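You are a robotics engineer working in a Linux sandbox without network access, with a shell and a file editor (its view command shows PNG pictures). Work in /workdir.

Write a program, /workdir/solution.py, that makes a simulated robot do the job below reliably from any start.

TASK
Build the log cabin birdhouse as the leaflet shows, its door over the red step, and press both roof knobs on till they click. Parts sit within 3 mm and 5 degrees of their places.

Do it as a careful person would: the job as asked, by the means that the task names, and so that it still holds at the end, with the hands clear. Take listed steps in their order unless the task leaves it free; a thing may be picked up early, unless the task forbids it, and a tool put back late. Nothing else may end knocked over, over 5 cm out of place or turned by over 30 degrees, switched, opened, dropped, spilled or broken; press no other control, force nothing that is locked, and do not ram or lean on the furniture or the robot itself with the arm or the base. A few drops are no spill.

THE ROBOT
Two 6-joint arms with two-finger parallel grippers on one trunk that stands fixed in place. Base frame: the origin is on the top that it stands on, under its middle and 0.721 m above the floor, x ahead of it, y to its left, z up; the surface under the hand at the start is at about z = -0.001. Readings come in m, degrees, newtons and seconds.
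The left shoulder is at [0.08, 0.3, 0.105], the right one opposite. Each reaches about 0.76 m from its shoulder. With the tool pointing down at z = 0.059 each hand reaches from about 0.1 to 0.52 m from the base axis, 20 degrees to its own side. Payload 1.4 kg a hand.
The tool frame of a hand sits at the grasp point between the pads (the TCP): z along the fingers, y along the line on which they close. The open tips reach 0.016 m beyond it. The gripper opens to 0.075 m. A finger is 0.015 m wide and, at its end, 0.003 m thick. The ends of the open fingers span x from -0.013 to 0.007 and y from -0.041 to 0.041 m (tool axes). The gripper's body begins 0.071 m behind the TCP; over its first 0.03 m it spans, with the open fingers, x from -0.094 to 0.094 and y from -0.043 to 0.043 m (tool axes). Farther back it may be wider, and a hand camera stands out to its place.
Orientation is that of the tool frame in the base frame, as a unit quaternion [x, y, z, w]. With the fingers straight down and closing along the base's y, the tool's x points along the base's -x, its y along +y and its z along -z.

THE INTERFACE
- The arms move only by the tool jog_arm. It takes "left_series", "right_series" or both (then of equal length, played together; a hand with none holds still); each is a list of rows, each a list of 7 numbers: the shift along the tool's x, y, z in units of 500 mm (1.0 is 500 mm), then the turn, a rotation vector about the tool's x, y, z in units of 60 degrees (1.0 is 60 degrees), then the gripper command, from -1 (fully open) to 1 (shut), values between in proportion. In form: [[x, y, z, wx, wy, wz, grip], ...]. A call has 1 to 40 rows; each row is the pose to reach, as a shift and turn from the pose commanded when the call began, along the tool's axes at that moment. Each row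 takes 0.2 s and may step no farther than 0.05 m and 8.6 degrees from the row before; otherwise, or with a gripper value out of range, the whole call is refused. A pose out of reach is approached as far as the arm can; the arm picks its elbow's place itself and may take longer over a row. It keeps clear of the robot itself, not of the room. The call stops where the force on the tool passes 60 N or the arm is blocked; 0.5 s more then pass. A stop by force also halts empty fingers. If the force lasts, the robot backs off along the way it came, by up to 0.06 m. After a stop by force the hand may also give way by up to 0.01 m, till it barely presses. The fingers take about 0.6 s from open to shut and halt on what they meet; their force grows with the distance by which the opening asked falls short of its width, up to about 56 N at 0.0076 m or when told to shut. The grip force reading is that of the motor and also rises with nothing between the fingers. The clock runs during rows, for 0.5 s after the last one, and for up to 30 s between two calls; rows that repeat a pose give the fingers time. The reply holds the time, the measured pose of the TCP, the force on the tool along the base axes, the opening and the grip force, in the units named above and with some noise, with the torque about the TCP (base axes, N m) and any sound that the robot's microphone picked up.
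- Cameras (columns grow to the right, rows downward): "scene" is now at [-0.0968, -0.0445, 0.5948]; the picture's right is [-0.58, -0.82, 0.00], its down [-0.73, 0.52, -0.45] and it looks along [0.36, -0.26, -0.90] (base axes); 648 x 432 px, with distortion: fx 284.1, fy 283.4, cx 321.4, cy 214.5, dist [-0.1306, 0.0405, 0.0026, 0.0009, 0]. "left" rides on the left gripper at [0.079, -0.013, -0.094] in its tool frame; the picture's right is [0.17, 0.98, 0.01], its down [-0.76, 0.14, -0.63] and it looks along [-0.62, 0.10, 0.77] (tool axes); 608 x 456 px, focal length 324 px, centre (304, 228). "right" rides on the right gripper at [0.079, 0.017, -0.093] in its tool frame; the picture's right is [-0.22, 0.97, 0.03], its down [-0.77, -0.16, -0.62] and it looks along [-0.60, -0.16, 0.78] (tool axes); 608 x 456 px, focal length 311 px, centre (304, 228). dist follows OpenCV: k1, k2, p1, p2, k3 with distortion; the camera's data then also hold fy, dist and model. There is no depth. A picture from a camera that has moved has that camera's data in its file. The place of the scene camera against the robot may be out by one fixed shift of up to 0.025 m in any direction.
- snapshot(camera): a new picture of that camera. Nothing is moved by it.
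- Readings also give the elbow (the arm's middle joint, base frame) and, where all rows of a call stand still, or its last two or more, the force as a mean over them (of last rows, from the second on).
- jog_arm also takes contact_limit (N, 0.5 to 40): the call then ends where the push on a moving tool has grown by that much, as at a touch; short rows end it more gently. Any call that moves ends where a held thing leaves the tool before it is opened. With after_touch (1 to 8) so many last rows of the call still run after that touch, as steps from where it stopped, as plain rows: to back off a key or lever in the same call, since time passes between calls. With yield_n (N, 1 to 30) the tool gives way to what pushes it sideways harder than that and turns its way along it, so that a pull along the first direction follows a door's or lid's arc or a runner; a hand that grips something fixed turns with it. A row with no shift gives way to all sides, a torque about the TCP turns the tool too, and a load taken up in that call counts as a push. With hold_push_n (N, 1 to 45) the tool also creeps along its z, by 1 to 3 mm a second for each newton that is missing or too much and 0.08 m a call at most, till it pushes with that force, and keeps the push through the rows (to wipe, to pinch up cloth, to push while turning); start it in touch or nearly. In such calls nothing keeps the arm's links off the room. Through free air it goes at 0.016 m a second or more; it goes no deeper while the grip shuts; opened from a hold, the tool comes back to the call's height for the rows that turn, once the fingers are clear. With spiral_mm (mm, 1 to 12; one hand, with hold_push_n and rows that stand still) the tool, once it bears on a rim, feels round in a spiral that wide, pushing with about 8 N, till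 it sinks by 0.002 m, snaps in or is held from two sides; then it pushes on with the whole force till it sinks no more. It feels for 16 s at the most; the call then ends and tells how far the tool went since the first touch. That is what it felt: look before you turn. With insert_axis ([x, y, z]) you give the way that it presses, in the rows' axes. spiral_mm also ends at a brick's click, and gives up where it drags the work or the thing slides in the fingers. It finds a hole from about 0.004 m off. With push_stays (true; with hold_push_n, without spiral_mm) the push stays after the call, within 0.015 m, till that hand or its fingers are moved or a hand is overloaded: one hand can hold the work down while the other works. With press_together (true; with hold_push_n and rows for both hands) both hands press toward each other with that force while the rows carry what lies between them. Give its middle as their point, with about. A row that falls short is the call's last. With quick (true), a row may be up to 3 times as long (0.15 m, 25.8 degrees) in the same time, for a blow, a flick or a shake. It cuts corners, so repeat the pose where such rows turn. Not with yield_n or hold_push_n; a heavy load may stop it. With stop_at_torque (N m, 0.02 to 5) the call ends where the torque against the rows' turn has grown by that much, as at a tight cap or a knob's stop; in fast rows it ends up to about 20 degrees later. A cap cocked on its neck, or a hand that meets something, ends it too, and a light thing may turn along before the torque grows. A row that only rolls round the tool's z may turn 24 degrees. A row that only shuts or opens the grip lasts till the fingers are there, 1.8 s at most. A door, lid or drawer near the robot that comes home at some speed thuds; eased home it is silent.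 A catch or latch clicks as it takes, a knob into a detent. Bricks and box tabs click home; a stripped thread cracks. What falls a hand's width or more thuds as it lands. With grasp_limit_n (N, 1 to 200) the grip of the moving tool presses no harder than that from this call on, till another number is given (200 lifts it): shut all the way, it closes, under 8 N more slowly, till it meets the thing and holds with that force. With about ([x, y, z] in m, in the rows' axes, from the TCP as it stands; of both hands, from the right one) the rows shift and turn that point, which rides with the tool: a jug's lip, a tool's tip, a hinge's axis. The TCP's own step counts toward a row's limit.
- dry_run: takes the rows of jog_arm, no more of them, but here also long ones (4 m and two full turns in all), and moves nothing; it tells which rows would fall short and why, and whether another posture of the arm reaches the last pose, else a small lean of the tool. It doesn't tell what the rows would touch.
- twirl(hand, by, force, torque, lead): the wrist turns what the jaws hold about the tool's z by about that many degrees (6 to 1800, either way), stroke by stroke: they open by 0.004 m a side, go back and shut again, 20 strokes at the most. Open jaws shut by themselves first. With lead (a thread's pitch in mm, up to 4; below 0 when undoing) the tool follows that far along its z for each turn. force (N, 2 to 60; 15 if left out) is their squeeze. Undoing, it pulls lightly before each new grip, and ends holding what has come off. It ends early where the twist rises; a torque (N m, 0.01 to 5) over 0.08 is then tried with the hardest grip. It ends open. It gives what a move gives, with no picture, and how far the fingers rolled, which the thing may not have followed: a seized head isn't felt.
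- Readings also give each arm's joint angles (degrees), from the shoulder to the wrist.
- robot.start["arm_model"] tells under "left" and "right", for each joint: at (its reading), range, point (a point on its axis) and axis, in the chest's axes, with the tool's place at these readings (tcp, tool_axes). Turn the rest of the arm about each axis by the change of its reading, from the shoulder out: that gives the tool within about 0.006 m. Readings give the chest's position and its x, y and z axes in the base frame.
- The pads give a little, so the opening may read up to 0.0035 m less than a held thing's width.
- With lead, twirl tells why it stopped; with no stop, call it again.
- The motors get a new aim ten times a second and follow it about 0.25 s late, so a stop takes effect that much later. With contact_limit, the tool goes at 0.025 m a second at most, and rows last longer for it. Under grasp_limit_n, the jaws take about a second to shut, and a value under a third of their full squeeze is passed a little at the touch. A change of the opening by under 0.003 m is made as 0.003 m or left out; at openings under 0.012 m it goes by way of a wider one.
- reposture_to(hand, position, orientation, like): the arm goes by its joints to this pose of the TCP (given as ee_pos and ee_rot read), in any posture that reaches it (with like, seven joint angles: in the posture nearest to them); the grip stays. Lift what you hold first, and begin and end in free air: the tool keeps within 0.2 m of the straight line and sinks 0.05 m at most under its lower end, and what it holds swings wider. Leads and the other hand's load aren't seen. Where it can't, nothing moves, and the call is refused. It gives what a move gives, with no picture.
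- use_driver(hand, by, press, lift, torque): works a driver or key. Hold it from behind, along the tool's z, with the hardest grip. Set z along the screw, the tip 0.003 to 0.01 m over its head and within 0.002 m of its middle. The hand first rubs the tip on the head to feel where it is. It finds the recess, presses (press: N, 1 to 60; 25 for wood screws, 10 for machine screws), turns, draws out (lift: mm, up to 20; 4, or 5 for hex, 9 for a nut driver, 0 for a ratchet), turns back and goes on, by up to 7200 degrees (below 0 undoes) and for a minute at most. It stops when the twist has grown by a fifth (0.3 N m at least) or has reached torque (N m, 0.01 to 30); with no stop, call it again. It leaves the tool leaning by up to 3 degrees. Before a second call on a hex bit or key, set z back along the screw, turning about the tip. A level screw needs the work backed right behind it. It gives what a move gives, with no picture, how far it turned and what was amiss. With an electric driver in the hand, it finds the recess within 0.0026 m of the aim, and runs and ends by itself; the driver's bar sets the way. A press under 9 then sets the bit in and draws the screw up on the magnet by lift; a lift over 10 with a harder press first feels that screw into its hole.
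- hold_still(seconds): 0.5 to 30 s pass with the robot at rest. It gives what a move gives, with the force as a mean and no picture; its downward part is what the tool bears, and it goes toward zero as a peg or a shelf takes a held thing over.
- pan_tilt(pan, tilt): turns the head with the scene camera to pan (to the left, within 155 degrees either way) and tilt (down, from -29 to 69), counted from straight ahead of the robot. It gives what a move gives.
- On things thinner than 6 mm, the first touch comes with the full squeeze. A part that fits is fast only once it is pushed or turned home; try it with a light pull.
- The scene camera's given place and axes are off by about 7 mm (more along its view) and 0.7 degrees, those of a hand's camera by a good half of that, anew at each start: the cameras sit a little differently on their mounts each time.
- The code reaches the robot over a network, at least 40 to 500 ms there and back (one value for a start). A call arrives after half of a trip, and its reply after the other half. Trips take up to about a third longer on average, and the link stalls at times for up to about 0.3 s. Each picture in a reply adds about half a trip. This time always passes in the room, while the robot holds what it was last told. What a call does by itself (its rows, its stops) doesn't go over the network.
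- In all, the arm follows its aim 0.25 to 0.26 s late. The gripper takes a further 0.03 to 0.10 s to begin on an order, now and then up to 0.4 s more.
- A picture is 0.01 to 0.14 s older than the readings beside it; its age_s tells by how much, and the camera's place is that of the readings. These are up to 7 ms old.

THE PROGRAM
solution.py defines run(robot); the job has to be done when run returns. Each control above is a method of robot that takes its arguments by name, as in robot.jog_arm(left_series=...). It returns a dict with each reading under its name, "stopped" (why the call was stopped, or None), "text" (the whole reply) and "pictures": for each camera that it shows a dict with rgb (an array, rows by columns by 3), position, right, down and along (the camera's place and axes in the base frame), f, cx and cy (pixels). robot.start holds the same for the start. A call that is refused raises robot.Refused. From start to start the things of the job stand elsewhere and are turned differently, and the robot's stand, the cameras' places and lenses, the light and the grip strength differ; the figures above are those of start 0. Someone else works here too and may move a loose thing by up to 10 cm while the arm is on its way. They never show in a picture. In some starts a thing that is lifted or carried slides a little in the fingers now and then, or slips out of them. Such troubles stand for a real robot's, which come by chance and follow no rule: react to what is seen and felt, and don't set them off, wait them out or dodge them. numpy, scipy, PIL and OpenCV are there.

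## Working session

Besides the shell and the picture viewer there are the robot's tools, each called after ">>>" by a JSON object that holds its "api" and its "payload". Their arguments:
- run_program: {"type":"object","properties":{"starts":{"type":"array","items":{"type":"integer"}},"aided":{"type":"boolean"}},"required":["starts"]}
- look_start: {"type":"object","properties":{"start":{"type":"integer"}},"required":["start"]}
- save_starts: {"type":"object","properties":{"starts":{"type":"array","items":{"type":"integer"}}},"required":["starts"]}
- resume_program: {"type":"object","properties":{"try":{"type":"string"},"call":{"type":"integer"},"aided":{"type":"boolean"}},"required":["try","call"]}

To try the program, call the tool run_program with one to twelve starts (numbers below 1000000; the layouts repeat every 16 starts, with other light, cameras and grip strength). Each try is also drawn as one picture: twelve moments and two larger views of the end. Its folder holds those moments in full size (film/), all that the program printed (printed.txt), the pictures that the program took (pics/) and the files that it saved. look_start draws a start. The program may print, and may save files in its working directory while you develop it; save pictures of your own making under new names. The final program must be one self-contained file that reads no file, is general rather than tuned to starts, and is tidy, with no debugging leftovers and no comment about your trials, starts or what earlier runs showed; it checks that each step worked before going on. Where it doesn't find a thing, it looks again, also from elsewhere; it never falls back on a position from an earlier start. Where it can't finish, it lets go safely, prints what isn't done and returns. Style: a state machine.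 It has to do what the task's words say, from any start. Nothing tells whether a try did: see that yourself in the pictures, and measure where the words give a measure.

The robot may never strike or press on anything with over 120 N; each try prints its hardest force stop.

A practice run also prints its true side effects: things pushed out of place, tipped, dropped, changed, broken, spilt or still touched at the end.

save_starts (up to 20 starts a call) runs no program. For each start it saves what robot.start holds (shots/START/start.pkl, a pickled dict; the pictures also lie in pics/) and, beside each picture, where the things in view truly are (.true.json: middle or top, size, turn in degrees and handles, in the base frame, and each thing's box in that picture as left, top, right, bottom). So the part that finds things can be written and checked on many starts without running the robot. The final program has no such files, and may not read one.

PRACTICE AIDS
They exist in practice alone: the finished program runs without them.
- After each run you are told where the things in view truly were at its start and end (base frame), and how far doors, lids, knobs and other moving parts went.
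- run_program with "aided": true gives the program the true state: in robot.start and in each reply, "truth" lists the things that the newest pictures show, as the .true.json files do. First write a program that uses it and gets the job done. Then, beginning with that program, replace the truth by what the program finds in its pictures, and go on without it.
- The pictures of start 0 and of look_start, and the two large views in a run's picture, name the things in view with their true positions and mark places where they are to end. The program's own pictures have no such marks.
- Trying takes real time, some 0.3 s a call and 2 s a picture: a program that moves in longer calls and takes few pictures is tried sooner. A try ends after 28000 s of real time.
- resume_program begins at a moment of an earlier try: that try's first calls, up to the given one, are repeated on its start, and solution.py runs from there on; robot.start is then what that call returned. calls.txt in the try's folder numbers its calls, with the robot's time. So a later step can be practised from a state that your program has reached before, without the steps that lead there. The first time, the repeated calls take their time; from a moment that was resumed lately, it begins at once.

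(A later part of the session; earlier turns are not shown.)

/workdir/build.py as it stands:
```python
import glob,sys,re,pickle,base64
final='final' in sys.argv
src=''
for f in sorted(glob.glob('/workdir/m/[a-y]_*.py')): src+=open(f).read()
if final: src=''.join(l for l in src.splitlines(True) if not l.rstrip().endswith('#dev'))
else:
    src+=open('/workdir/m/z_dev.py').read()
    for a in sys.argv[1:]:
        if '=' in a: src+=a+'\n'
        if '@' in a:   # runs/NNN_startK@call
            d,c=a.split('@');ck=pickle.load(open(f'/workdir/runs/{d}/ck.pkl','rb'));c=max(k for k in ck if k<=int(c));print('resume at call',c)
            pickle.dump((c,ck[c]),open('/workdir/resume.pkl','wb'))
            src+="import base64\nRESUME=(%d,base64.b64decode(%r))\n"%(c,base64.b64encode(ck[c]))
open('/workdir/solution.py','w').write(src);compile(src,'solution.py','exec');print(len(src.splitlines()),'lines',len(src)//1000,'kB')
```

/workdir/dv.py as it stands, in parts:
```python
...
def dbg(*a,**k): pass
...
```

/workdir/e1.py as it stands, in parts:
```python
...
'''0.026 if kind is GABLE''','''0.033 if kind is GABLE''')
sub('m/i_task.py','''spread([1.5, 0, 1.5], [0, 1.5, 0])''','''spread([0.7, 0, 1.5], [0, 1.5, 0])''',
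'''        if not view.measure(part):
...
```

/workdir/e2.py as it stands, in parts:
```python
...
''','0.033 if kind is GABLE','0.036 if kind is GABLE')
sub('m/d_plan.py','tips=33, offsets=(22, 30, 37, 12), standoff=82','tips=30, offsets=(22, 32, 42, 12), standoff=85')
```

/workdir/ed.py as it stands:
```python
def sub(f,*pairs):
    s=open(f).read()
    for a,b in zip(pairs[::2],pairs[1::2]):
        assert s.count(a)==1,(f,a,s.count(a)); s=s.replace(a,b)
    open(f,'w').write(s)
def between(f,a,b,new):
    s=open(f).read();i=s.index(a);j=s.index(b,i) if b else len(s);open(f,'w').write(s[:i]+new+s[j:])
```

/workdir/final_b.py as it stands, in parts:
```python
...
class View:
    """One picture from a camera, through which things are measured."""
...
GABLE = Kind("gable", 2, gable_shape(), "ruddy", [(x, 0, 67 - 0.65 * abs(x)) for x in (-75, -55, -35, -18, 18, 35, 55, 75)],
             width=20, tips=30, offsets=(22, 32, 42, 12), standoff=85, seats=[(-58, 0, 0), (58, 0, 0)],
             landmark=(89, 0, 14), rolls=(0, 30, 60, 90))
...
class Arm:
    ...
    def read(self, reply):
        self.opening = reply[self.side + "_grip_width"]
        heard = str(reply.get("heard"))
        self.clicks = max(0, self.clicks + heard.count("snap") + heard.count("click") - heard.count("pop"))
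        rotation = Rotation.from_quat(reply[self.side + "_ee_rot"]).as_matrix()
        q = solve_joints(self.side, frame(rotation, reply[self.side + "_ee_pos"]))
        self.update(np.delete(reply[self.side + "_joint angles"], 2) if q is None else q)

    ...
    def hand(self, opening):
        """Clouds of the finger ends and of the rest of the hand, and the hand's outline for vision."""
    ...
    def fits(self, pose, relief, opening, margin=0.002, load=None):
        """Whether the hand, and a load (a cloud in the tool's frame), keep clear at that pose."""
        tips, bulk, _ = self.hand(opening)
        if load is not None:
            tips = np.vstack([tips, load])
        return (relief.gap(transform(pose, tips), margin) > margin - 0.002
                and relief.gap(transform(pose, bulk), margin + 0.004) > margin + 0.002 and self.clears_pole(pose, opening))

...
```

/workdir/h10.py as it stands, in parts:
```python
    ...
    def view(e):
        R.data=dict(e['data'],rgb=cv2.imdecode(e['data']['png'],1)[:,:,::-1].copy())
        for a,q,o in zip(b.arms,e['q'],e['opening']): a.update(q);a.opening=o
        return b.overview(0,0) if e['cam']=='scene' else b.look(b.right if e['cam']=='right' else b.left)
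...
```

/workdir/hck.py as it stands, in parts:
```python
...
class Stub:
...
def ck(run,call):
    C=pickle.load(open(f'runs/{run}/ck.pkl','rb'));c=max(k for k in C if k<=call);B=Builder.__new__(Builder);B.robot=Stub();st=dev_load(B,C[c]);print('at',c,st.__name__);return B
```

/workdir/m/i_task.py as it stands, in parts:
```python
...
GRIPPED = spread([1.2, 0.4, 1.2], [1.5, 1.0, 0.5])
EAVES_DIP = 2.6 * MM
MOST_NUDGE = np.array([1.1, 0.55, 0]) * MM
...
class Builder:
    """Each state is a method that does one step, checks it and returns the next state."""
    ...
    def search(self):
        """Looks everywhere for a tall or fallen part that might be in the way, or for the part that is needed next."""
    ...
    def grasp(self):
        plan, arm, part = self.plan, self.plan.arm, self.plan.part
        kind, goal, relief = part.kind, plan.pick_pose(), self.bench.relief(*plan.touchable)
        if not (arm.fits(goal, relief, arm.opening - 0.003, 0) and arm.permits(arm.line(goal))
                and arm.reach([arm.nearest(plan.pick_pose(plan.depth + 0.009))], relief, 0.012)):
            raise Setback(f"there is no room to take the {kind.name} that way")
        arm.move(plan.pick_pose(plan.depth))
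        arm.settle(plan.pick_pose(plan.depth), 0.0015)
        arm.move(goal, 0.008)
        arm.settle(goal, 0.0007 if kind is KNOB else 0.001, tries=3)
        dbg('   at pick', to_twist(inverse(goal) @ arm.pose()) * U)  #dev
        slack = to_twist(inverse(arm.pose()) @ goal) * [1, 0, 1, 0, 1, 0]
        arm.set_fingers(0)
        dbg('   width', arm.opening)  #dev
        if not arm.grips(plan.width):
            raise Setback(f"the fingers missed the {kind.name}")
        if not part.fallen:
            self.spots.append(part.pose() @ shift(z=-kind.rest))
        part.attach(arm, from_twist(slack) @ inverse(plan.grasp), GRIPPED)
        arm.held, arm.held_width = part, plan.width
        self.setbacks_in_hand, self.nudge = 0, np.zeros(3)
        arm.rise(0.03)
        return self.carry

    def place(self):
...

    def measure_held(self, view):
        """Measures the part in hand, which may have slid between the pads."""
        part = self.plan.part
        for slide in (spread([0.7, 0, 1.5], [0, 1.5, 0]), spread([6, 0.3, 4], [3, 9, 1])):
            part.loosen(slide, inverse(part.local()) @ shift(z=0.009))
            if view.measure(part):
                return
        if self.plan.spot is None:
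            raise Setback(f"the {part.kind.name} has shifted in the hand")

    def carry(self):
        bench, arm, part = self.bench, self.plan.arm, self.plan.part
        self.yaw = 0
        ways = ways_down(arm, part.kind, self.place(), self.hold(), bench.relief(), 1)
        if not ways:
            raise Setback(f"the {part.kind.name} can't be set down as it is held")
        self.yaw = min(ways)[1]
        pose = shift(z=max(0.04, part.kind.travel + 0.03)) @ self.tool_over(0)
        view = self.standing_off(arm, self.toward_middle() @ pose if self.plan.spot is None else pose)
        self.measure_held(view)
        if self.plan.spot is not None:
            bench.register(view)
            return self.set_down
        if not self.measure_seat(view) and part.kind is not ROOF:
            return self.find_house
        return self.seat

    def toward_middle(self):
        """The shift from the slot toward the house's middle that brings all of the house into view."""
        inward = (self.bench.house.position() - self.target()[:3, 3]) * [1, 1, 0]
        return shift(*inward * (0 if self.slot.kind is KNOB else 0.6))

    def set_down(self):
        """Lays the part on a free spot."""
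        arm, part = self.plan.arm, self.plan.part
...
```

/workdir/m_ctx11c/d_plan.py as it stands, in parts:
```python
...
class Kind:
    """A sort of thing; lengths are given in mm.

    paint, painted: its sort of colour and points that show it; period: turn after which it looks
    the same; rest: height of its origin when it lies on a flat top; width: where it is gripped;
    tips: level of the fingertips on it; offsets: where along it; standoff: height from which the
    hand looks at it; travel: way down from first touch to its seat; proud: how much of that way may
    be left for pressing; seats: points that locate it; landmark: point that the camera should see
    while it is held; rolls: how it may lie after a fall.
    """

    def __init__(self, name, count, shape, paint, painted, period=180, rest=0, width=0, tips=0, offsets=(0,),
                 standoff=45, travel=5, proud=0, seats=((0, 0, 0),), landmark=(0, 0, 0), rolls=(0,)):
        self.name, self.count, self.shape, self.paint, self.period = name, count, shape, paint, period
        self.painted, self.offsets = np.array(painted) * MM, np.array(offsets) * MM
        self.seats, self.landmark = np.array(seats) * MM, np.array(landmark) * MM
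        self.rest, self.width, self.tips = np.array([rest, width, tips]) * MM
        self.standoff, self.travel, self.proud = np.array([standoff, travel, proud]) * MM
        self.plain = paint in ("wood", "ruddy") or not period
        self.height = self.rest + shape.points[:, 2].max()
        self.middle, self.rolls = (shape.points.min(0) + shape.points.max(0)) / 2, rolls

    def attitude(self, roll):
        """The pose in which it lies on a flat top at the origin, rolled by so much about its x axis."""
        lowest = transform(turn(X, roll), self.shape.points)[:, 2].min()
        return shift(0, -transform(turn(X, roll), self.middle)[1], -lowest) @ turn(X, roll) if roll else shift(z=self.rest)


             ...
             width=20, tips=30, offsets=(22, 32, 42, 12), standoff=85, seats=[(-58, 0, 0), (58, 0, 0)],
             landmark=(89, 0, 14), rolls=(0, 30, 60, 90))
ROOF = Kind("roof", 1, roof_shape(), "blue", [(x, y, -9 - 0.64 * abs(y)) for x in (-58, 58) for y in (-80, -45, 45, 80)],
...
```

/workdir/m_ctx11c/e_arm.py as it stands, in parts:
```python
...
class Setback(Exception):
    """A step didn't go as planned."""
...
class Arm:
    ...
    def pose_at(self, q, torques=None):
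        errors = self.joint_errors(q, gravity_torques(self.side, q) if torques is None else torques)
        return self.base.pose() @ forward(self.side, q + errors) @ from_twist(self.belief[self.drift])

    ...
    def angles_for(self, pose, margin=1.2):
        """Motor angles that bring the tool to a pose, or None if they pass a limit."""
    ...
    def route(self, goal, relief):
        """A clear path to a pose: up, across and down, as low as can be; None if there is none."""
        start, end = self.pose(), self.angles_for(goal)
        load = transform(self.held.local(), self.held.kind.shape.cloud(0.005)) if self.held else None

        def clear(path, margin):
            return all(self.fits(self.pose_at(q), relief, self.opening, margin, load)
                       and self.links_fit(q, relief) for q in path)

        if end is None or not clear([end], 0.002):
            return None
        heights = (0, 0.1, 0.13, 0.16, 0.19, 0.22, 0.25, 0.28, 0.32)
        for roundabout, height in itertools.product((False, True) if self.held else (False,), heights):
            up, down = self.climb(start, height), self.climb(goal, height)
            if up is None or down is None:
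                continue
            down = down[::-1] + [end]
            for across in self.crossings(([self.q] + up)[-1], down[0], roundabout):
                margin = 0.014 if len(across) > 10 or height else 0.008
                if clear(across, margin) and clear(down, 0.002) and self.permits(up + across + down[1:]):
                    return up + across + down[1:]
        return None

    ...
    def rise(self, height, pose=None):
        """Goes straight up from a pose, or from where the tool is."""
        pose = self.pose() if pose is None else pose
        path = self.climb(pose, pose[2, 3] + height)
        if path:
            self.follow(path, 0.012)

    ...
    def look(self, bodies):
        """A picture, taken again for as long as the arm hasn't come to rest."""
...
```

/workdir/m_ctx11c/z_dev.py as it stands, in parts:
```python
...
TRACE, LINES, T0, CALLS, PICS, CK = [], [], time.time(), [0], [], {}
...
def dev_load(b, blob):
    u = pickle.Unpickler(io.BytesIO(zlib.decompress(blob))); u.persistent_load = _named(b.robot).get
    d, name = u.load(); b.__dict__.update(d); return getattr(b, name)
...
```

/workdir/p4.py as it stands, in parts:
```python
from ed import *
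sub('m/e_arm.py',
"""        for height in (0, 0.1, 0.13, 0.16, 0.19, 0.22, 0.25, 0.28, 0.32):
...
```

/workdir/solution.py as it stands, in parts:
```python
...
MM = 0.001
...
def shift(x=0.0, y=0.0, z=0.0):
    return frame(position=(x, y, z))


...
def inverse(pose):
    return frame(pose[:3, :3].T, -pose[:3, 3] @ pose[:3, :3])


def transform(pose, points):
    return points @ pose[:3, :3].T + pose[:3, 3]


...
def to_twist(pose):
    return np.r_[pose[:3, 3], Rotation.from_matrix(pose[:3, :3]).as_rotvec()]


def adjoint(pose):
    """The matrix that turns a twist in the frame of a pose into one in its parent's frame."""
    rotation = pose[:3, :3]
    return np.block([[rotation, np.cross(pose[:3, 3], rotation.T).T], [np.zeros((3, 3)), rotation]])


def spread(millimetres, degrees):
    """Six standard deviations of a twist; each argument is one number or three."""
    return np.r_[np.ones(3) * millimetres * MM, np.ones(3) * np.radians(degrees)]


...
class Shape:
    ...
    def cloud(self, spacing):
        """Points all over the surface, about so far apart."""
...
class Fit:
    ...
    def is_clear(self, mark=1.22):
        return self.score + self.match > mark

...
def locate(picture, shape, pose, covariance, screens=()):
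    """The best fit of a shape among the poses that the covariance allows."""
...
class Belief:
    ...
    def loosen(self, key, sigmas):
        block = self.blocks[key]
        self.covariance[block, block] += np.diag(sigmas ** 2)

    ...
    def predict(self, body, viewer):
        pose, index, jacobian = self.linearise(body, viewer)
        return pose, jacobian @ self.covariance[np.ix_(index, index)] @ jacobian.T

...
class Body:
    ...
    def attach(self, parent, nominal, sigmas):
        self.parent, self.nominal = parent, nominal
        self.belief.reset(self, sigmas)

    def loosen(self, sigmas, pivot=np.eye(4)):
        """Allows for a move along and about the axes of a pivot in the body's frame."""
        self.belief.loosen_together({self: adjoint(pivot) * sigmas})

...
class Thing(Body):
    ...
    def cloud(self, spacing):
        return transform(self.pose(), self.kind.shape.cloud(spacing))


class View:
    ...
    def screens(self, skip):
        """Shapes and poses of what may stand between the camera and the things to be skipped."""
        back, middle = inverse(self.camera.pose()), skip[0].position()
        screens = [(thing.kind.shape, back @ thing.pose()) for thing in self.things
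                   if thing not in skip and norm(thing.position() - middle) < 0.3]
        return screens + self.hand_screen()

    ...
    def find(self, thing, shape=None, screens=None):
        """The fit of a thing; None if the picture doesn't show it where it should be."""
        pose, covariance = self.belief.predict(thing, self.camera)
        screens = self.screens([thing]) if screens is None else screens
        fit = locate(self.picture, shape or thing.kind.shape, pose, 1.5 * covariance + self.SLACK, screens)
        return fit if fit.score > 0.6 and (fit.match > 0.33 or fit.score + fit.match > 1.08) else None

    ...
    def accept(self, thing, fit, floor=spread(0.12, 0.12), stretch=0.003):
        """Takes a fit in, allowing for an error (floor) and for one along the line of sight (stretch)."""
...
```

```bash
cd /workdir && cat > t92.py <<'E'
import glob,re,numpy as np,collections
N=collections.Counter()
for f in sorted(glob.glob('runs/0[23]*_start*/dbg.txt')):
    st=None;kind=None;fits=[];prev=None
    def flush():
        if fits:
            N[kind]+=1
            ch=fits[-1][1] if len(fits)<2 or fits[0][0]<0.61 else fits[0][1]
            if len(fits)>1 or np.abs(ch[[0,2]]).max()>4 or abs(ch[4])>4: print(f[5:-8],kind,[(a,b.tolist()) for a,b in fits[:2]])
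    for l in open(f):
        if l.startswith('=='):
            flush();fits=[];prev=st;st=l.split()[1]
        elif l.startswith('   plan'): kind=re.search(r'(?:left|right) (.*?)@',l).group(1)
        elif st=='carry' and prev=='grasp' and l.startswith('     fit') :
            m=re.search(r'fit (\S+) (.*?)@.* sc=(\S+) m=(\S+) \[(.*?)\] sd',l)
            if m.group(2)!=kind: flush();fits=[];prev=None;continue
            sc,mm=float(m.group(3)),float(m.group(4))
            fits.append((sc,np.array(m.group(5).split(),float)))
            if sc>0.6 and (mm>0.33 or sc+mm>1.08) or len(fits)==2: flush();fits=[];prev=None
print(N)
E
python t92.py | cut -c1-200
```

```text
020_start76 long log [(0.8, [-0.4, -0.8, -8.1, 0.4, 0.3, 0.9])]
020_start77 short log [(0.79, [-8.0, 0.5, 0.1, 0.1, 0.3, -1.0])]
022_start92 gable [(0.69, [1.6, 1.0, -0.1, 0.8, 1.8, -0.7]), (0.72, [0.2, 1.4, -13.5, 1.4, 5.2, -0.9])]
022_start95 short log [(0.81, [-4.1, -0.0, 0.2, -1.1, 0.0, 0.0])]
022_start95 short log [(0.79, [-5.9, 0.0, 0.9, -1.3, -0.1, 0.0])]
023_start104 knob [(0.84, [0.9, 0.3, 5.0, 0.2, -1.0, 0.0])]
023_start112 long log [(0.82, [-2.5, -0.4, -5.9, -0.5, -7.0, 0.7])]
025_start105 long log [(0.59, [3.0, 0.0, -0.9, -0.7, -2.8, -0.7]), (0.57, [-10.0, -0.6, 4.9, 1.2, 1.2, -0.2])]
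025_start111 short log [(0.82, [-4.3, -0.0, 2.2, -0.9, 0.5, 0.0])]
028_start127 short log [(0.7, [-7.8, -0.3, 1.8, -0.2, 0.7, 0.3]), (0.83, [-10.0, -0.0, 0.7, -0.6, 0.1, 0.1])]
028_start131 short log [(0.7, [-2.4, -0.4, -5.6, -1.0, -2.8, 0.8]), (0.82, [-0.6, -0.2, -6.0, 3.0, -6.5, 0.1])]
028_start131 roof [(0.82, [-1.5, 0.1, -2.5, 0.1, -4.7, 0.2])]
028_start132 long log [(0.67, [-0.8, -1.7, -4.5, -0.1, -3.4, 2.3])]
033_start136 knob [(0.46, [-1.0, -0.2, -0.1, 1.2, -0.6, 0.0]), (0.5, [1.8, -2.7, -1.5, -12.1, 1.4, 0.7])]
033_start139 gable [(0.81, [3.0, 0.1, -4.1, 0.3, -2.0, -0.1])]
033_start141 short log [(0.61, [-2.3, 0.3, 1.8, -0.1, -0.4, -0.6]), (0.62, [-4.6, 0.3, 2.0, 1.2, 1.2, -0.3])]
034_start141 short log [(0.68, [-0.9, 0.6, 2.8, -0.6, -0.7, -0.8]), (0.65, [-2.9, 0.4, 4.1, 0.2, 1.7, -0.4])]
036_start157 short log [(0.81, [-4.8, 0.1, -0.1, -0.4, 0.4, -0.2])]
036_start159 short log [(0.64, [-3.8, -0.8, 4.6, 2.0, 1.3, 0.5])]
Counter({'short log': 566, 'long log': 517, 'gable': 184, 'knob': 172, 'roof': 85})
```

```bash
cd /workdir && grep -n "^class \|^def " m/c_vision.py m/f_find.py m/g_bench.py | cut -c1-150; sed -n '/^class Fit/,$p' m/c_vision.py
```

```text
m/c_vision.py:17:def camera_pose(data):
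m/c_vision.py:22:def sample(image, pixels):
m/c_vision.py:27:class Picture:
m/c_vision.py:122:class Outline:
m/c_vision.py:152:class Fit:
m/c_vision.py:202:def locate(picture, shape, pose, covariance, screens=()):
m/f_find.py:8:class Template:
m/f_find.py:46:def stands_out(picture, fit, kind):
m/f_find.py:54:def propose(view, kind, attitude, reach, most):
m/f_find.py:95:def in_reach(places, kind):
m/f_find.py:101:def alike(a, b, kind, period):
m/g_bench.py:9:def joined(bodies):
m/g_bench.py:17:def lying(kind, pose):
m/g_bench.py:24:def landed(kind, pose):
m/g_bench.py:34:class Bench:
class Fit:
    """Moves a shape from a first pose onto the edges in a picture, held by a prior.

    Leaves the pose, the information matrix and gradient of the picture alone, and three marks from
    0 to 1: score for all edges, match for the worst side in view, merit for the worst side of all.
    """

    STAGES = ((9, 4.0), (6, 2.2), (4, 1.3), (3, 0.8))
    FEWEST_POINTS = 12

    def __init__(self, picture, shape, pose, prior_pose, covariance, screens=(), reach=9):
        self.pose, self.count = pose, 0
        self.score = self.match = self.merit = 0.0
        prior, back = np.linalg.inv(covariance), inverse(prior_pose)
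        for stage_reach, blur in self.STAGES:
            if stage_reach > max(reach, 4):
                continue
            self.outline = outline = Outline(picture, shape, self.pose, screens)
            if len(outline) < self.FEWEST_POINTS:
                return
            offsets, strengths = picture.edges_across(outline.pixels, outline.normals, stage_reach)
            clarity = strengths ** 2 / (strengths ** 2 + 0.03 ** 2)
            for _ in range(5):
                moved = picture.project(transform(self.pose, outline.points)) - outline.pixels
                errors = offsets - (moved * outline.normals).sum(1, keepdims=True)
                shares = clarity * np.exp(-errors ** 2 / (2 * blur ** 2))
                total = shares.sum(1)
                self.errors, self.weights = (shares * errors).sum(1) / (total + 1e-9), total / (total + 0.15)
                jacobian = outline.jacobian(self.pose)
                weighted = jacobian.T * self.weights / (2 * blur) ** 2
                self.information, gradient = weighted @ jacobian, weighted @ self.errors
                step = np.linalg.solve(self.information + prior, gradient - prior @ to_twist(back @ self.pose))
                self.pose, self.gradient = self.pose @ from_twist(step), gradient - self.information @ step
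        self.score, self.count = self.weights.mean(), len(outline)
        axes = picture.level_axes(self.pose)
        bearing = jacobian[:, axes] ** 2 / (norm(jacobian[:, axes])[:, None] ** 2 + 1e-9)
        beyond = (2 * outline.points > shape.points.min(0) + shape.points.max(0))[:, axes]
        sides = np.hstack([bearing * beyond, bearing * ~beyond])
        found, wanted = shares.max(1) @ sides, sides.sum(0)
        self.merit = (found / (wanted + 2)).min()
        self.match = ((found + 2) / (wanted + 3)).min()

    def is_clear(self, mark=1.22):
        return self.score + self.match > mark

    def is_likely(self, least):
        """Whether it has that merit, or is clear as far as the picture reaches."""
        return self.merit > least or (self.is_clear(1.36) and self.count > 80)


def locate(picture, shape, pose, covariance, screens=()):
    """The best fit of a shape among the poses that the covariance allows."""
    outline = Outline(picture, shape, pose, screens)
    starts, reach = [pose], 4
    if len(outline) >= Fit.FEWEST_POINTS:
        few = slice(None, None, 1 + len(outline) // 160)
        points, pixels, normals = outline.points[few], outline.pixels[few], outline.normals[few]
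        root = np.linalg.cholesky(covariance)
        moves = np.array([picture.project(transform(pose @ from_twist(0.01 * column), points)) - pixels
                          for column in root.T]).reshape(6, -1) / 0.01
        modes, sizes, _ = np.linalg.svd(moves / np.sqrt(len(points)), full_matrices=False)
        reach = 4 * sizes[0]
        if sizes[0] > 1.5:
            pitch = 2
            while np.prod(2 * (2.8 * sizes // pitch) + 1) > 20000:
                pitch += 1
            axes = [np.arange(-n, n + 1) * pitch / size for n, size in zip(2.8 * sizes // pitch, sizes)]
            grid = np.stack(np.meshgrid(*axes), -1).reshape(-1, 6)
            grid = grid[norm(grid) < 3.6]
            tried = (grid @ modes.T @ moves).astype(np.float32).reshape(len(grid), -1, 2) + pixels
            scores = picture.edge_score(tried, normals, pitch // 2).mean(1) - 0.003 * norm(grid) ** 2
            starts, reach = [], 2 * pitch + 2
            while len(starts) < 2 + pitch and scores.max() > 0:
                best = grid[scores.argmax()]
                starts.append(pose @ from_twist(root @ modes @ best))
                scores[norm((grid - best) * sizes) < 1.8 * pitch] = 0
    fits = [Fit(picture, shape, start, pose, covariance, screens, reach) for start in starts or [pose]]
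    prior = np.linalg.inv(covariance)

    def worth(fit):
        away = to_twist(inverse(pose) @ fit.pose)
        return (2 * fit.score + fit.match) / 3 - 0.004 * away @ prior @ away

    return max(fits, key=worth)
```

```bash
cd /workdir && cat > t93.py <<'E'
import glob,re,numpy as np,collections
N=collections.defaultdict(list)
for f in sorted(glob.glob('runs/03*_start*/dbg.txt')):
    st=None;kind=None;first=False
    for l in open(f):
        if l.startswith('=='): st=l.split()[1];first=True
        elif l.startswith('   plan'): kind=re.search(r'(?:left|right) (.*?)@',l).group(1)
        elif st=='carry' and first and l.startswith('     fit') :
            m=re.search(r'fit (\S+) (.*?)@.* sc=(\S+) m=(\S+) \[(.*?)\] sd',l);first=False
            if m.group(2)==kind: N[kind].append((float(m.group(3)),float(m.group(4)),*map(float,m.group(5).split())))
np.set_printoptions(precision=2,suppress=True,linewidth=200)
for k,v in N.items():
    v=np.array(v);print(k,len(v),'sc',np.percentile(v[:,0],[0,2,10,50,90]),'m',np.percentile(v[:,1],[0,2,10,50,90]),'sum',np.percentile(v[:,0]+v[:,1],[0,2,10,25,50,90]),'ch mean',v[:,2:].mean(0),'sd',v[:,2:].std(0))
E
python t93.py; sed -n '/^def ways_down/,/^class Rescue/p' m/h_plans.py; sed -n '/def relief/,/^    def /p;/    def look/,/^    def /p' m/g_bench.py
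```

```text
long log 173 sc [0.77 0.78 0.81 0.84 0.85] m [0.43 0.56 0.63 0.73 0.82] sum [1.21 1.37 1.46 1.5  1.56 1.66] ch mean [-0.55 -0.    0.56 -0.31  0.02  0.16] sd [0.8  0.13 0.78 0.8  0.35 0.19]
short log 193 sc [0.61 0.73 0.79 0.82 0.84] m [0.31 0.45 0.58 0.69 0.79] sum [0.92 1.19 1.38 1.44 1.51 1.62] ch mean [-0.89 -0.01  0.68 -0.57 -0.01 -0.06] sd [1.01 0.14 0.85 0.79 0.38 0.19]
gable 62 sc [0.77 0.78 0.79 0.82 0.85] m [0.33 0.45 0.6  0.7  0.8 ] sum [1.11 1.26 1.4  1.45 1.52 1.64] ch mean [-0.   -0.02  0.18 -0.07 -0.14  0.05] sd [1.03 0.35 1.32 0.46 1.05 0.28]
roof 28 sc [0.74 0.76 0.79 0.82 0.83] m [0.51 0.54 0.6  0.67 0.7 ] sum [1.25 1.3  1.39 1.44 1.48 1.54] ch mean [-0.28  0.04  0.45  0.11 -0.2   0.27] sd [0.83 0.14 0.81 0.11 0.96 0.24]
knob 64 sc [0.46 0.72 0.8  0.84 0.86] m [0.34 0.55 0.61 0.71 0.78] sum [0.8  1.3  1.42 1.49 1.55 1.64] ch mean [-0.43  0.08  0.06  0.13  0.08  0.  ] sd [0.69 0.24 0.89 0.34 0.28 0.  ]
def ways_down(arm, kind, place, grasp, relief, margin=2.5):
    """Costs and turns with which an arm can set a part down at a place."""
    ways = []
    for yaw in yaws(kind):
        low, high = (tool_over(arm, kind, place @ turn(Z, yaw), grasp, z, margin) for z in (0, kind.travel + 0.008))
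        cost = awkwardness(arm, low, high, relief, kind.width + 0.01, margin)
        if cost is not None:
            ways.append((cost + lean(inverse(place @ turn(Z, yaw) @ grasp) @ high) / 5, yaw))
    return ways


class Plan:
    """Which arm takes which part with what grasp, and the spot that it goes to, if not to the house."""

    def __init__(self, cost, arm, part, yaw, grasp, spot=None):
        self.cost, self.arm, self.part, self.yaw, self.grasp, self.spot = cost, arm, part, yaw, grasp, spot
        kind = part.kind
        self.width, self.opening, self.attitude, self.touchable = kind.width, kind.width + CLEARANCE, np.eye(4), [part]
        self.depth = 0.036 if kind is GABLE else kind.height - kind.rest - kind.tips + 0.003

    def pick_pose(self, back=0):
        """The tool at the part, or so far back on its way there."""
        return shift(z=back) @ self.part.pose() @ turn(Z, self.yaw) @ self.grasp

    def misgivings(self):
        """The cost of being like plans that have failed."""
        return sum(2 * np.exp(-norm(to_twist(inverse(failed) @ self.pick_pose()) / spread(20, 30)) ** 2) + 0.5
                   for side, failed in self.part.failures if side == self.arm.side)


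class Rescue(Plan):
    def relief(self, *without, ground=None):
        """The heights of all but some things; while a tall part is missing, it may be anywhere."""
        clouds = [thing.cloud(0.003) for thing in self.things if thing not in without and not isinstance(thing.parent, Arm)]
        clouds += [placed(circle(radius, 150), Z, 0.065) + shoulder
                   for shoulder in SHOULDER.values() for radius in np.arange(0.055, 0, -0.003)]
        return Relief(clouds, UNSEEN_HEIGHT * bool(self.missing(TALL)) if ground is None else ground)

    def strays(self):
    def look(self, arm):
        """A picture of an arm's camera."""
        return self.mask_robot(arm.look(self.things), arm)

    def overview(self, *pan_tilt):
```

```bash
cd /workdir && python - <<'E'
from ed import *
between('m/i_task.py','    def measure_held(self, view):','    def carry(self):','''    def measure_held(self, view):
        """Measures the part in hand; unless it is plainly where it was, it is also sought farther down between the pads."""
        plan, part = self.plan, self.plan.part
        part.loosen(CREPT, inverse(part.local()) @ PADS)
        fit = view.find(part)
        if not (fit and fit.is_clear(1.38)):
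            pose, covariance = view.belief.predict(part, view.camera)
            tool, least = pose @ inverse(part.local()), fit.score + fit.match + 0.1 if fit else 1
            for depth in np.arange(0, plan.depth - 0.004, 0.007):
                local = shift(z=depth) @ inverse(plan.grasp)
                root = adjoint(inverse(local) @ PADS) * SLID
                other = locate(view.picture, part.kind.shape, tool @ local, covariance + root @ root.T + view.SLACK,
                               view.screens([part]))
                dbg('     slid', round(depth * 1000), round(other.score, 2), round(other.match, 2), to_twist(inverse(tool) @ other.pose @ plan.grasp) * U)  #dev
                if other.score + other.match > least:
                    fit, least = other, other.score + other.match + 0.02
                    part.attach(plan.arm, local, GRIPPED)
                    part.loosen(SLID, inverse(local) @ PADS)
        if fit:
            view.accept(part, fit)
        elif plan.spot is None:
            raise Setback(f"the {part.kind.name} has shifted in the hand")

    def check_hold(self):
        """Looks how the part has come up with the hand; if it has slid down, it is to be put back and taken anew."""
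        plan = self.plan
        self.measure_held(self.bench.look(plan.arm))
        dbg('   HOLD', to_twist(plan.part.local() @ plan.grasp) * U)  #dev
        if (plan.part.local() @ plan.grasp)[2, 3] > 0.006 and plan.spot is None and self.setbacks < 3:
            self.setbacks_in_hand += 1
            raise Setback(f"the {plan.part.kind.name} has slid down in the fingers")
        return self.carry

''')
sub('m/i_task.py','''        arm.rise(0.03)
        return self.carry
''','''        arm.rise(0.03)
        return self.check_hold
''','''EAVES_DIP =''','''CREPT, SLID = spread([0.7, 0, 1.5], [0, 1.5, 0]), spread([7, 0.3, 4], [3, 9, 1])
PADS = shift(z=0.009)
EAVES_DIP =''')
sub('m/e_arm.py','''        """A clear path to a pose: up, across and down, as low as can be; None if there is none."""
        start, end = self.pose(), self.angles_for(goal)
        load = transform(self.held.local(), self.held.kind.shape.cloud(0.005)) if self.held else None

        def clear(path, margin):
            return all(self.fits(self.pose_at(q), relief, self.opening, margin, load)
''','''        """A clear path to a pose: up, across and down, as low as can be; None if there is none.

        If it can, it leaves room for the part in hand to slide down on the way.
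        """
        start, end = self.pose(), self.angles_for(goal)
        load = transform(self.held.local(), self.held.kind.shape.cloud(0.005)) if self.held else np.zeros((0, 3))

        def clear(path, margin, slide=0):
            return all(self.fits(self.pose_at(q), relief, self.opening, margin, load + [0, 0, slide])
''','''                if clear(across, margin) and clear''','''                slide = self.held.kind.slide if self.held and not roundabout else 0
                if clear(across, margin, slide) and clear''','''                    return up + across + down[1:]
''','''                    if self.held: dbg('   route', self.held.kind.name, height, roundabout, len(across))  #dev
                    return up + across + down[1:]
''')
sub('m/d_plan.py','''    while it is held; rolls: how it may lie after a fall.''','''    while it is held; slide: room to leave under it when it is carried; rolls: how it may lie after
    a fall.''','landmark=(0, 0, 0), rolls=(0,)):','landmark=(0, 0, 0), slide=0, rolls=(0,)):',
'self.standoff, self.travel, self.proud = np.array([standoff, travel, proud]) * MM','self.standoff, self.travel, self.proud, self.slide = np.array([standoff, travel, proud, slide]) * MM',
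'landmark=(89, 0, 14), rolls','landmark=(89, 0, 14), slide=22, rolls')
E
cat ed.py; sed -n '/def measure_held/,/def toward_middle/p' m/i_task.py | tail -24; sed -n '/^class Rescue/,/^def /p' m/h_plans.py; python build.py final && cp solution.py /tmp/f.py && awk 'length>130' /tmp/f.py; head -c 300 dv.py
```

```text
def sub(f,*pairs):
    s=open(f).read()
    for a,b in zip(pairs[::2],pairs[1::2]):
        assert s.count(a)==1,(f,a,s.count(a)); s=s.replace(a,b)
    open(f,'w').write(s)
def between(f,a,b,new):
    s=open(f).read();i=s.index(a);j=s.index(b,i) if b else len(s);open(f,'w').write(s[:i]+new+s[j:])
        dbg('   HOLD', to_twist(plan.part.local() @ plan.grasp) * U)  #dev
        if (plan.part.local() @ plan.grasp)[2, 3] > 0.006 and plan.spot is None and self.setbacks < 3:
            self.setbacks_in_hand += 1
            raise Setback(f"the {plan.part.kind.name} has slid down in the fingers")
        return self.carry

    def carry(self):
        bench, arm, part = self.bench, self.plan.arm, self.plan.part
        self.yaw = 0
        ways = ways_down(arm, part.kind, self.place(), self.hold(), bench.relief(), 1)
        if not ways:
            raise Setback(f"the {part.kind.name} can't be set down as it is held")
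        self.yaw = min(ways)[1]
        pose = shift(z=max(0.04, part.kind.travel + 0.03)) @ self.tool_over(0)
        view = self.standing_off(arm, self.toward_middle() @ pose if self.plan.spot is None else pose)
        self.measure_held(view)
        if self.plan.spot is not None:
            bench.register(view)
            return self.set_down
        if not self.measure_seat(view) and part.kind is not ROOF:
            return self.find_house
        return self.seat

    def toward_middle(self):
class Rescue(Plan):
    """A plan for a part that lies askew or hemmed in: it is set down in another attitude."""

    def __init__(self, cost, arm, part, yaw, grasp, width, touchable):
        super().__init__(cost, arm, part, yaw, grasp)
        self.width, self.touchable = width, touchable
        self.opening = min(width + (0.008 if part.kind in LOGS else CLEARANCE), arm.FULL_OPENING)

    def pick_pose(self, back=0):
        return super().pick_pose() @ shift(z=-back)


def ways_up(arm, part, options, relief):
2509 lines 122 kB
# dev helpers
import pickle,glob,time,json,os,sys
from mont import *
for f in sorted(glob.glob('/workdir/m/[a-y]_*.py')): exec(compile(open(f).read(),f,'exec'))
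np.set_printoptions(precision=2,suppress=True,linewidth=170)
U=np.r_[[1000]*3,[57.2958]*3]
def draw(pic,items,scale=2,screens=(),gamma=1):
```

```bash
cd /workdir && python - <<'E'
from ed import *
between('m/i_task.py','    def measure_held(self, view):','    def check_hold(self):','''    def find_slid(self, view):
        """The best fit of the part in hand, however far it has slid down between the pads, and the hold that led to it."""
        part, results = self.plan.part, []
        pose, covariance = view.belief.predict(part, view.camera)
        for depth in np.arange(0, self.plan.depth - 0.004, 0.007):
            local = shift(z=depth) @ inverse(self.plan.grasp)
            root = adjoint(inverse(local) @ PADS) * SLID
            fit = locate(view.picture, part.kind.shape, pose @ inverse(part.local()) @ local,
                         covariance + root @ root.T + view.SLACK, view.screens([part]))
            dbg('     slid', round(depth * 1000), round(fit.score, 2), round(fit.match, 2), to_twist(part.local() @ inverse(pose) @ fit.pose @ self.plan.grasp) * U)  #dev
            results.append((fit.score + fit.match - 2 * depth, fit, local))
        return max(results, key=lambda result: result[0])[1:]

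    def measure_held(self, view):
        """Measures the part in hand, which may have slid between the pads."""
        part = self.plan.part
        part.loosen(CREPT, inverse(part.local()) @ PADS)
        fit = view.find(part)
        if not (fit and fit.is_clear(1.38)):
            slid, local = self.find_slid(view)
            if slid.is_clear(fit.score + fit.match + 0.1 if fit else 1):
                part.attach(self.plan.arm, local, GRIPPED)
                part.loosen(SLID, inverse(local) @ PADS)
                fit = slid
        if fit:
            view.accept(part, fit)
        elif self.plan.spot is None:
            raise Setback(f"the {part.kind.name} has shifted in the hand")

''')
E
cat > t94.py <<'E'
import sys
args=sys.argv[1:]
exec(open('hck.py').read())
import re
np.set_printoptions(precision=1,suppress=True,linewidth=200)
n=0
for d in sorted(sum((glob.glob('runs/'+a) for a in args),[])):
    try: C=pickle.load(open(d+'/ck.pkl','rb'));P,_=pickle.load(open(d+'/trace.pkl','rb'))
    except Exception: continue
    st=None;no=None
    for l in open(d+'/dbg.txt'):
        if l.startswith('=='):
            prev,st=st,l.split()[1];call=int(l.split()[-1])
            if st=='carry': no=None
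            if st=='seat' and prev=='carry' and no is not None and call in C and mark<1.39:
                B=Builder.__new__(Builder);B.robot=Stub()
                try: dev_load(B,C[call])
                except Exception as e: print(d,'load',e);break
                part,arm=B.plan.part,B.plan.arm;old=to_twist(part.local()@B.plan.grasp)*U
                if not hasattr(B.plan,'depth'): B.plan.depth=0.036 if part.kind is GABLE else 0.019
                data=dict(P[no]);data['rgb']=cv2.imdecode(data['png'],1)[:,:,::-1].copy()
                view=View(data,arm.camera,B.bench.things,arm.hand(arm.opening)[2])
                part.attach(arm,inverse(B.plan.grasp),GRIPPED);LINES.clear();t=time.time()
                try: B.measure_held(view);new=to_twist(part.local()@B.plan.grasp)*U
                except Setback: new=old*np.nan
                n+=1
                if not np.abs(new-old).max()<1.5 or np.abs(new).max()>5:
                    print(d[5:],no,part.kind.name,'old',old,'new',new,'%.1fs'%(time.time()-t),[x.split()[-1] for x in re.findall(r'sc=\S+|m=\S+',LINES[0])],[' '.join(x.split()[1:4]) for x in LINES if 'slid' in x])
        elif st=='carry' and no is None and l.startswith('     fit'):
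            m=re.search(r'fit (\S+) (.*?)@.* sc=(\S+) m=(\S+)',l);no=int(m.group(1));mark=float(m.group(3))+float(m.group(4))
print(n,'tested')
E
export OMP_NUM_THREADS=1 OPENBLAS_NUM_THREADS=1; (python t94.py '03*' > o1.txt 2>&1 & python t94.py '02*' > o2.txt 2>&1; wait); cat o1.txt o2.txt | cut -c1-260
```

```text
033_start139 93 gable old [1.3 0.2 4.7 0.3 2.2 0. ] new [0.2 0.1 5.9 0.2 3.5 0.1] 0.7s ['sc=0.80', 'm=0.38'] ['0 0.84 0.77', '7 0.84 0.77', '14 0.83 0.65', '21 0.84 0.67']
033_start146 92 gable old [-3.  -0.9  1.  -1.1  1.7 -0.2] new [-1.2 -0.7  1.1 -0.7 -0.  -0.5] 0.1s ['sc=0.83', 'm=0.61'] []
036_start159 77 short log old [-2.4  0.9 -5.9  1.7 -1.1 -0.3] new [-9.2 -0.1 -3.2 -0.9  0.2 -0.1] 0.5s ['sc=0.63', 'm=0.36'] ['0 0.81 0.79', '7 0.81 0.79', '14 0.81 0.76']
036_start159 109 knob old [-1.1  0.  -0.5  0.2 -0.9 -0. ] new [ 0.6  0.3 -1.9  1.1 -4.2 -0.1] 0.2s ['sc=0.80', 'm=0.54'] ['0 0.82 0.64', '7 0.78 0.63', '14 0.77 0.59']
036_start161 81 gable old [ 2.4  0.3  0.7  0.4  1.4 -0.1] new [-0.3 -0.   3.  -0.   5.5  0. ] 0.7s ['sc=0.79', 'm=0.48'] ['0 0.83 0.76', '7 0.83 0.77', '14 0.84 0.77', '21 0.73 0.32', '28 0.68 0.31']
28 tested
020_start76 44 long log old [-0.5  0.5  6.7  0.4 -0.2 -0.7] new [-0.4  0.4  6.3  0.4 -0.2 -0.7] 0.1s ['sc=0.81', 'm=0.59'] []
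022_start89 119 knob old [ 1.3 -0.3  2.8  0.9  0.2 -0.2] new [ 0.6  1.1  3.9  6.8  0.6 -0.4] 0.3s ['sc=0.70', 'm=0.48'] ['0 0.84 0.75', '7 0.84 0.73', '14 0.83 0.7']
022_start92 97 gable old [ 5.3  0.2 14.3  1.4 -5.2  0.9] new [ 1.2 -0.4 19.7  0.9 -1.   0.9] 0.7s ['sc=0.68', 'm=0.34'] ['0 0.68 0.26', '7 0.73 0.5', '14 0.8 0.71', '21 0.8 0.67']
022_start98 41 long log old [-0.9 -0.1  0.1 -0.2 -0.3 -0.2] new [-1.3  0.1  0.9  2.7 -0.5 -0.3] 0.4s ['sc=0.79', 'm=0.57'] ['0 0.8 0.52', '7 0.82 0.7', '14 0.82 0.69']
023_start112 49 long log old [-3.   0.1  4.7 -0.5  7.  -0.6] new [-3.  -0.   5.1 -0.6  7.5 -0.4] 0.1s ['sc=0.82', 'm=0.57'] []
025_start105 92 long log old [1.2 0.2 2.3 1.6 4.3 1. ] new [ 1.1 -0.1  2.4 -0.3  4.3  1.1] 0.4s ['sc=0.63', 'm=0.28'] ['0 0.63 0.4', '7 0.64 0.39', '14 0.6 0.33']
025_start105 109 long log old [-0.9  0.7  0.4  1.5  6.5  0.1] new [nan nan nan nan nan nan] 0.5s ['sc=0.65', 'm=0.32'] ['0 0.65 0.31', '7 0.65 0.35', '14 0.65 0.36']
028_start127 79 short log old [-9.7 -0.1 -3.  -0.5  0.  -0.1] new [-9.8 -0.1 -2.9 -0.6  0.  -0.1] 0.5s ['sc=0.62', 'm=0.10'] ['0 0.83 0.76', '7 0.83 0.76', '14 0.83 0.76']
028_start131 48 short log old [-2.   0.7  2.3  2.8  6.2 -0.1] new [-2.5 -0.   3.  -0.3  5.5 -0.1] 0.1s ['sc=0.82', 'm=0.73'] []
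61 tested
```

```bash
cd /workdir && python - <<'E'
from ed import *
sub('m/i_task.py','spread([7, 0.3, 4], [3, 9, 1])','spread([7, 0.3, 4], [2, 9, 1])')
import pickle,cv2,numpy as np
P,_=pickle.load(open('runs/025_start105/trace.pkl','rb'))
P2,_=pickle.load(open('runs/022_start89/trace.pkl','rb'))
cv2.imwrite('s105.png',cv2.resize(np.hstack([cv2.imdecode(p['png'],1) for p in (P[92],P[109],P2[119])]),None,fx=0.7,fy=0.7,interpolation=cv2.INTER_AREA))
E
cat runs/025_start105/printed.txt | head -20
```

```text
carry: the long log has shifted in the hand
carry: the long log has shifted in the hand
seat: the long log doesn't go in
seat: the long log doesn't go in
seat: the long log doesn't go in
seat: the long log has shifted in the hand
seat: the long log has shifted in the hand
carry: the long log has shifted in the hand
The birdhouse is built and both knobs have clicked.
final 17 worst short log 6 [0.7, -1.0, -0.5] 
placed 17 pictures 173 real 1987 cpu 178 sim 1189.3
```

View /workdir/s105.png

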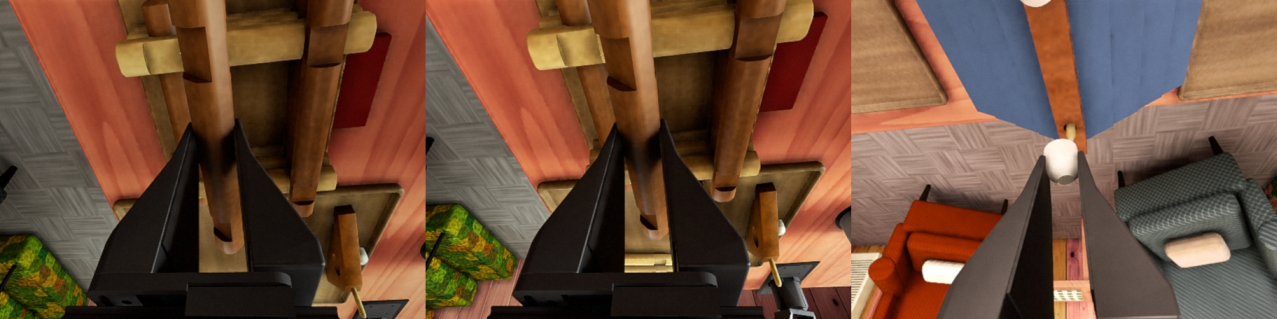

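```bash
cd /workdir && python build.py
```

```text
2696 lines 135 kB
```

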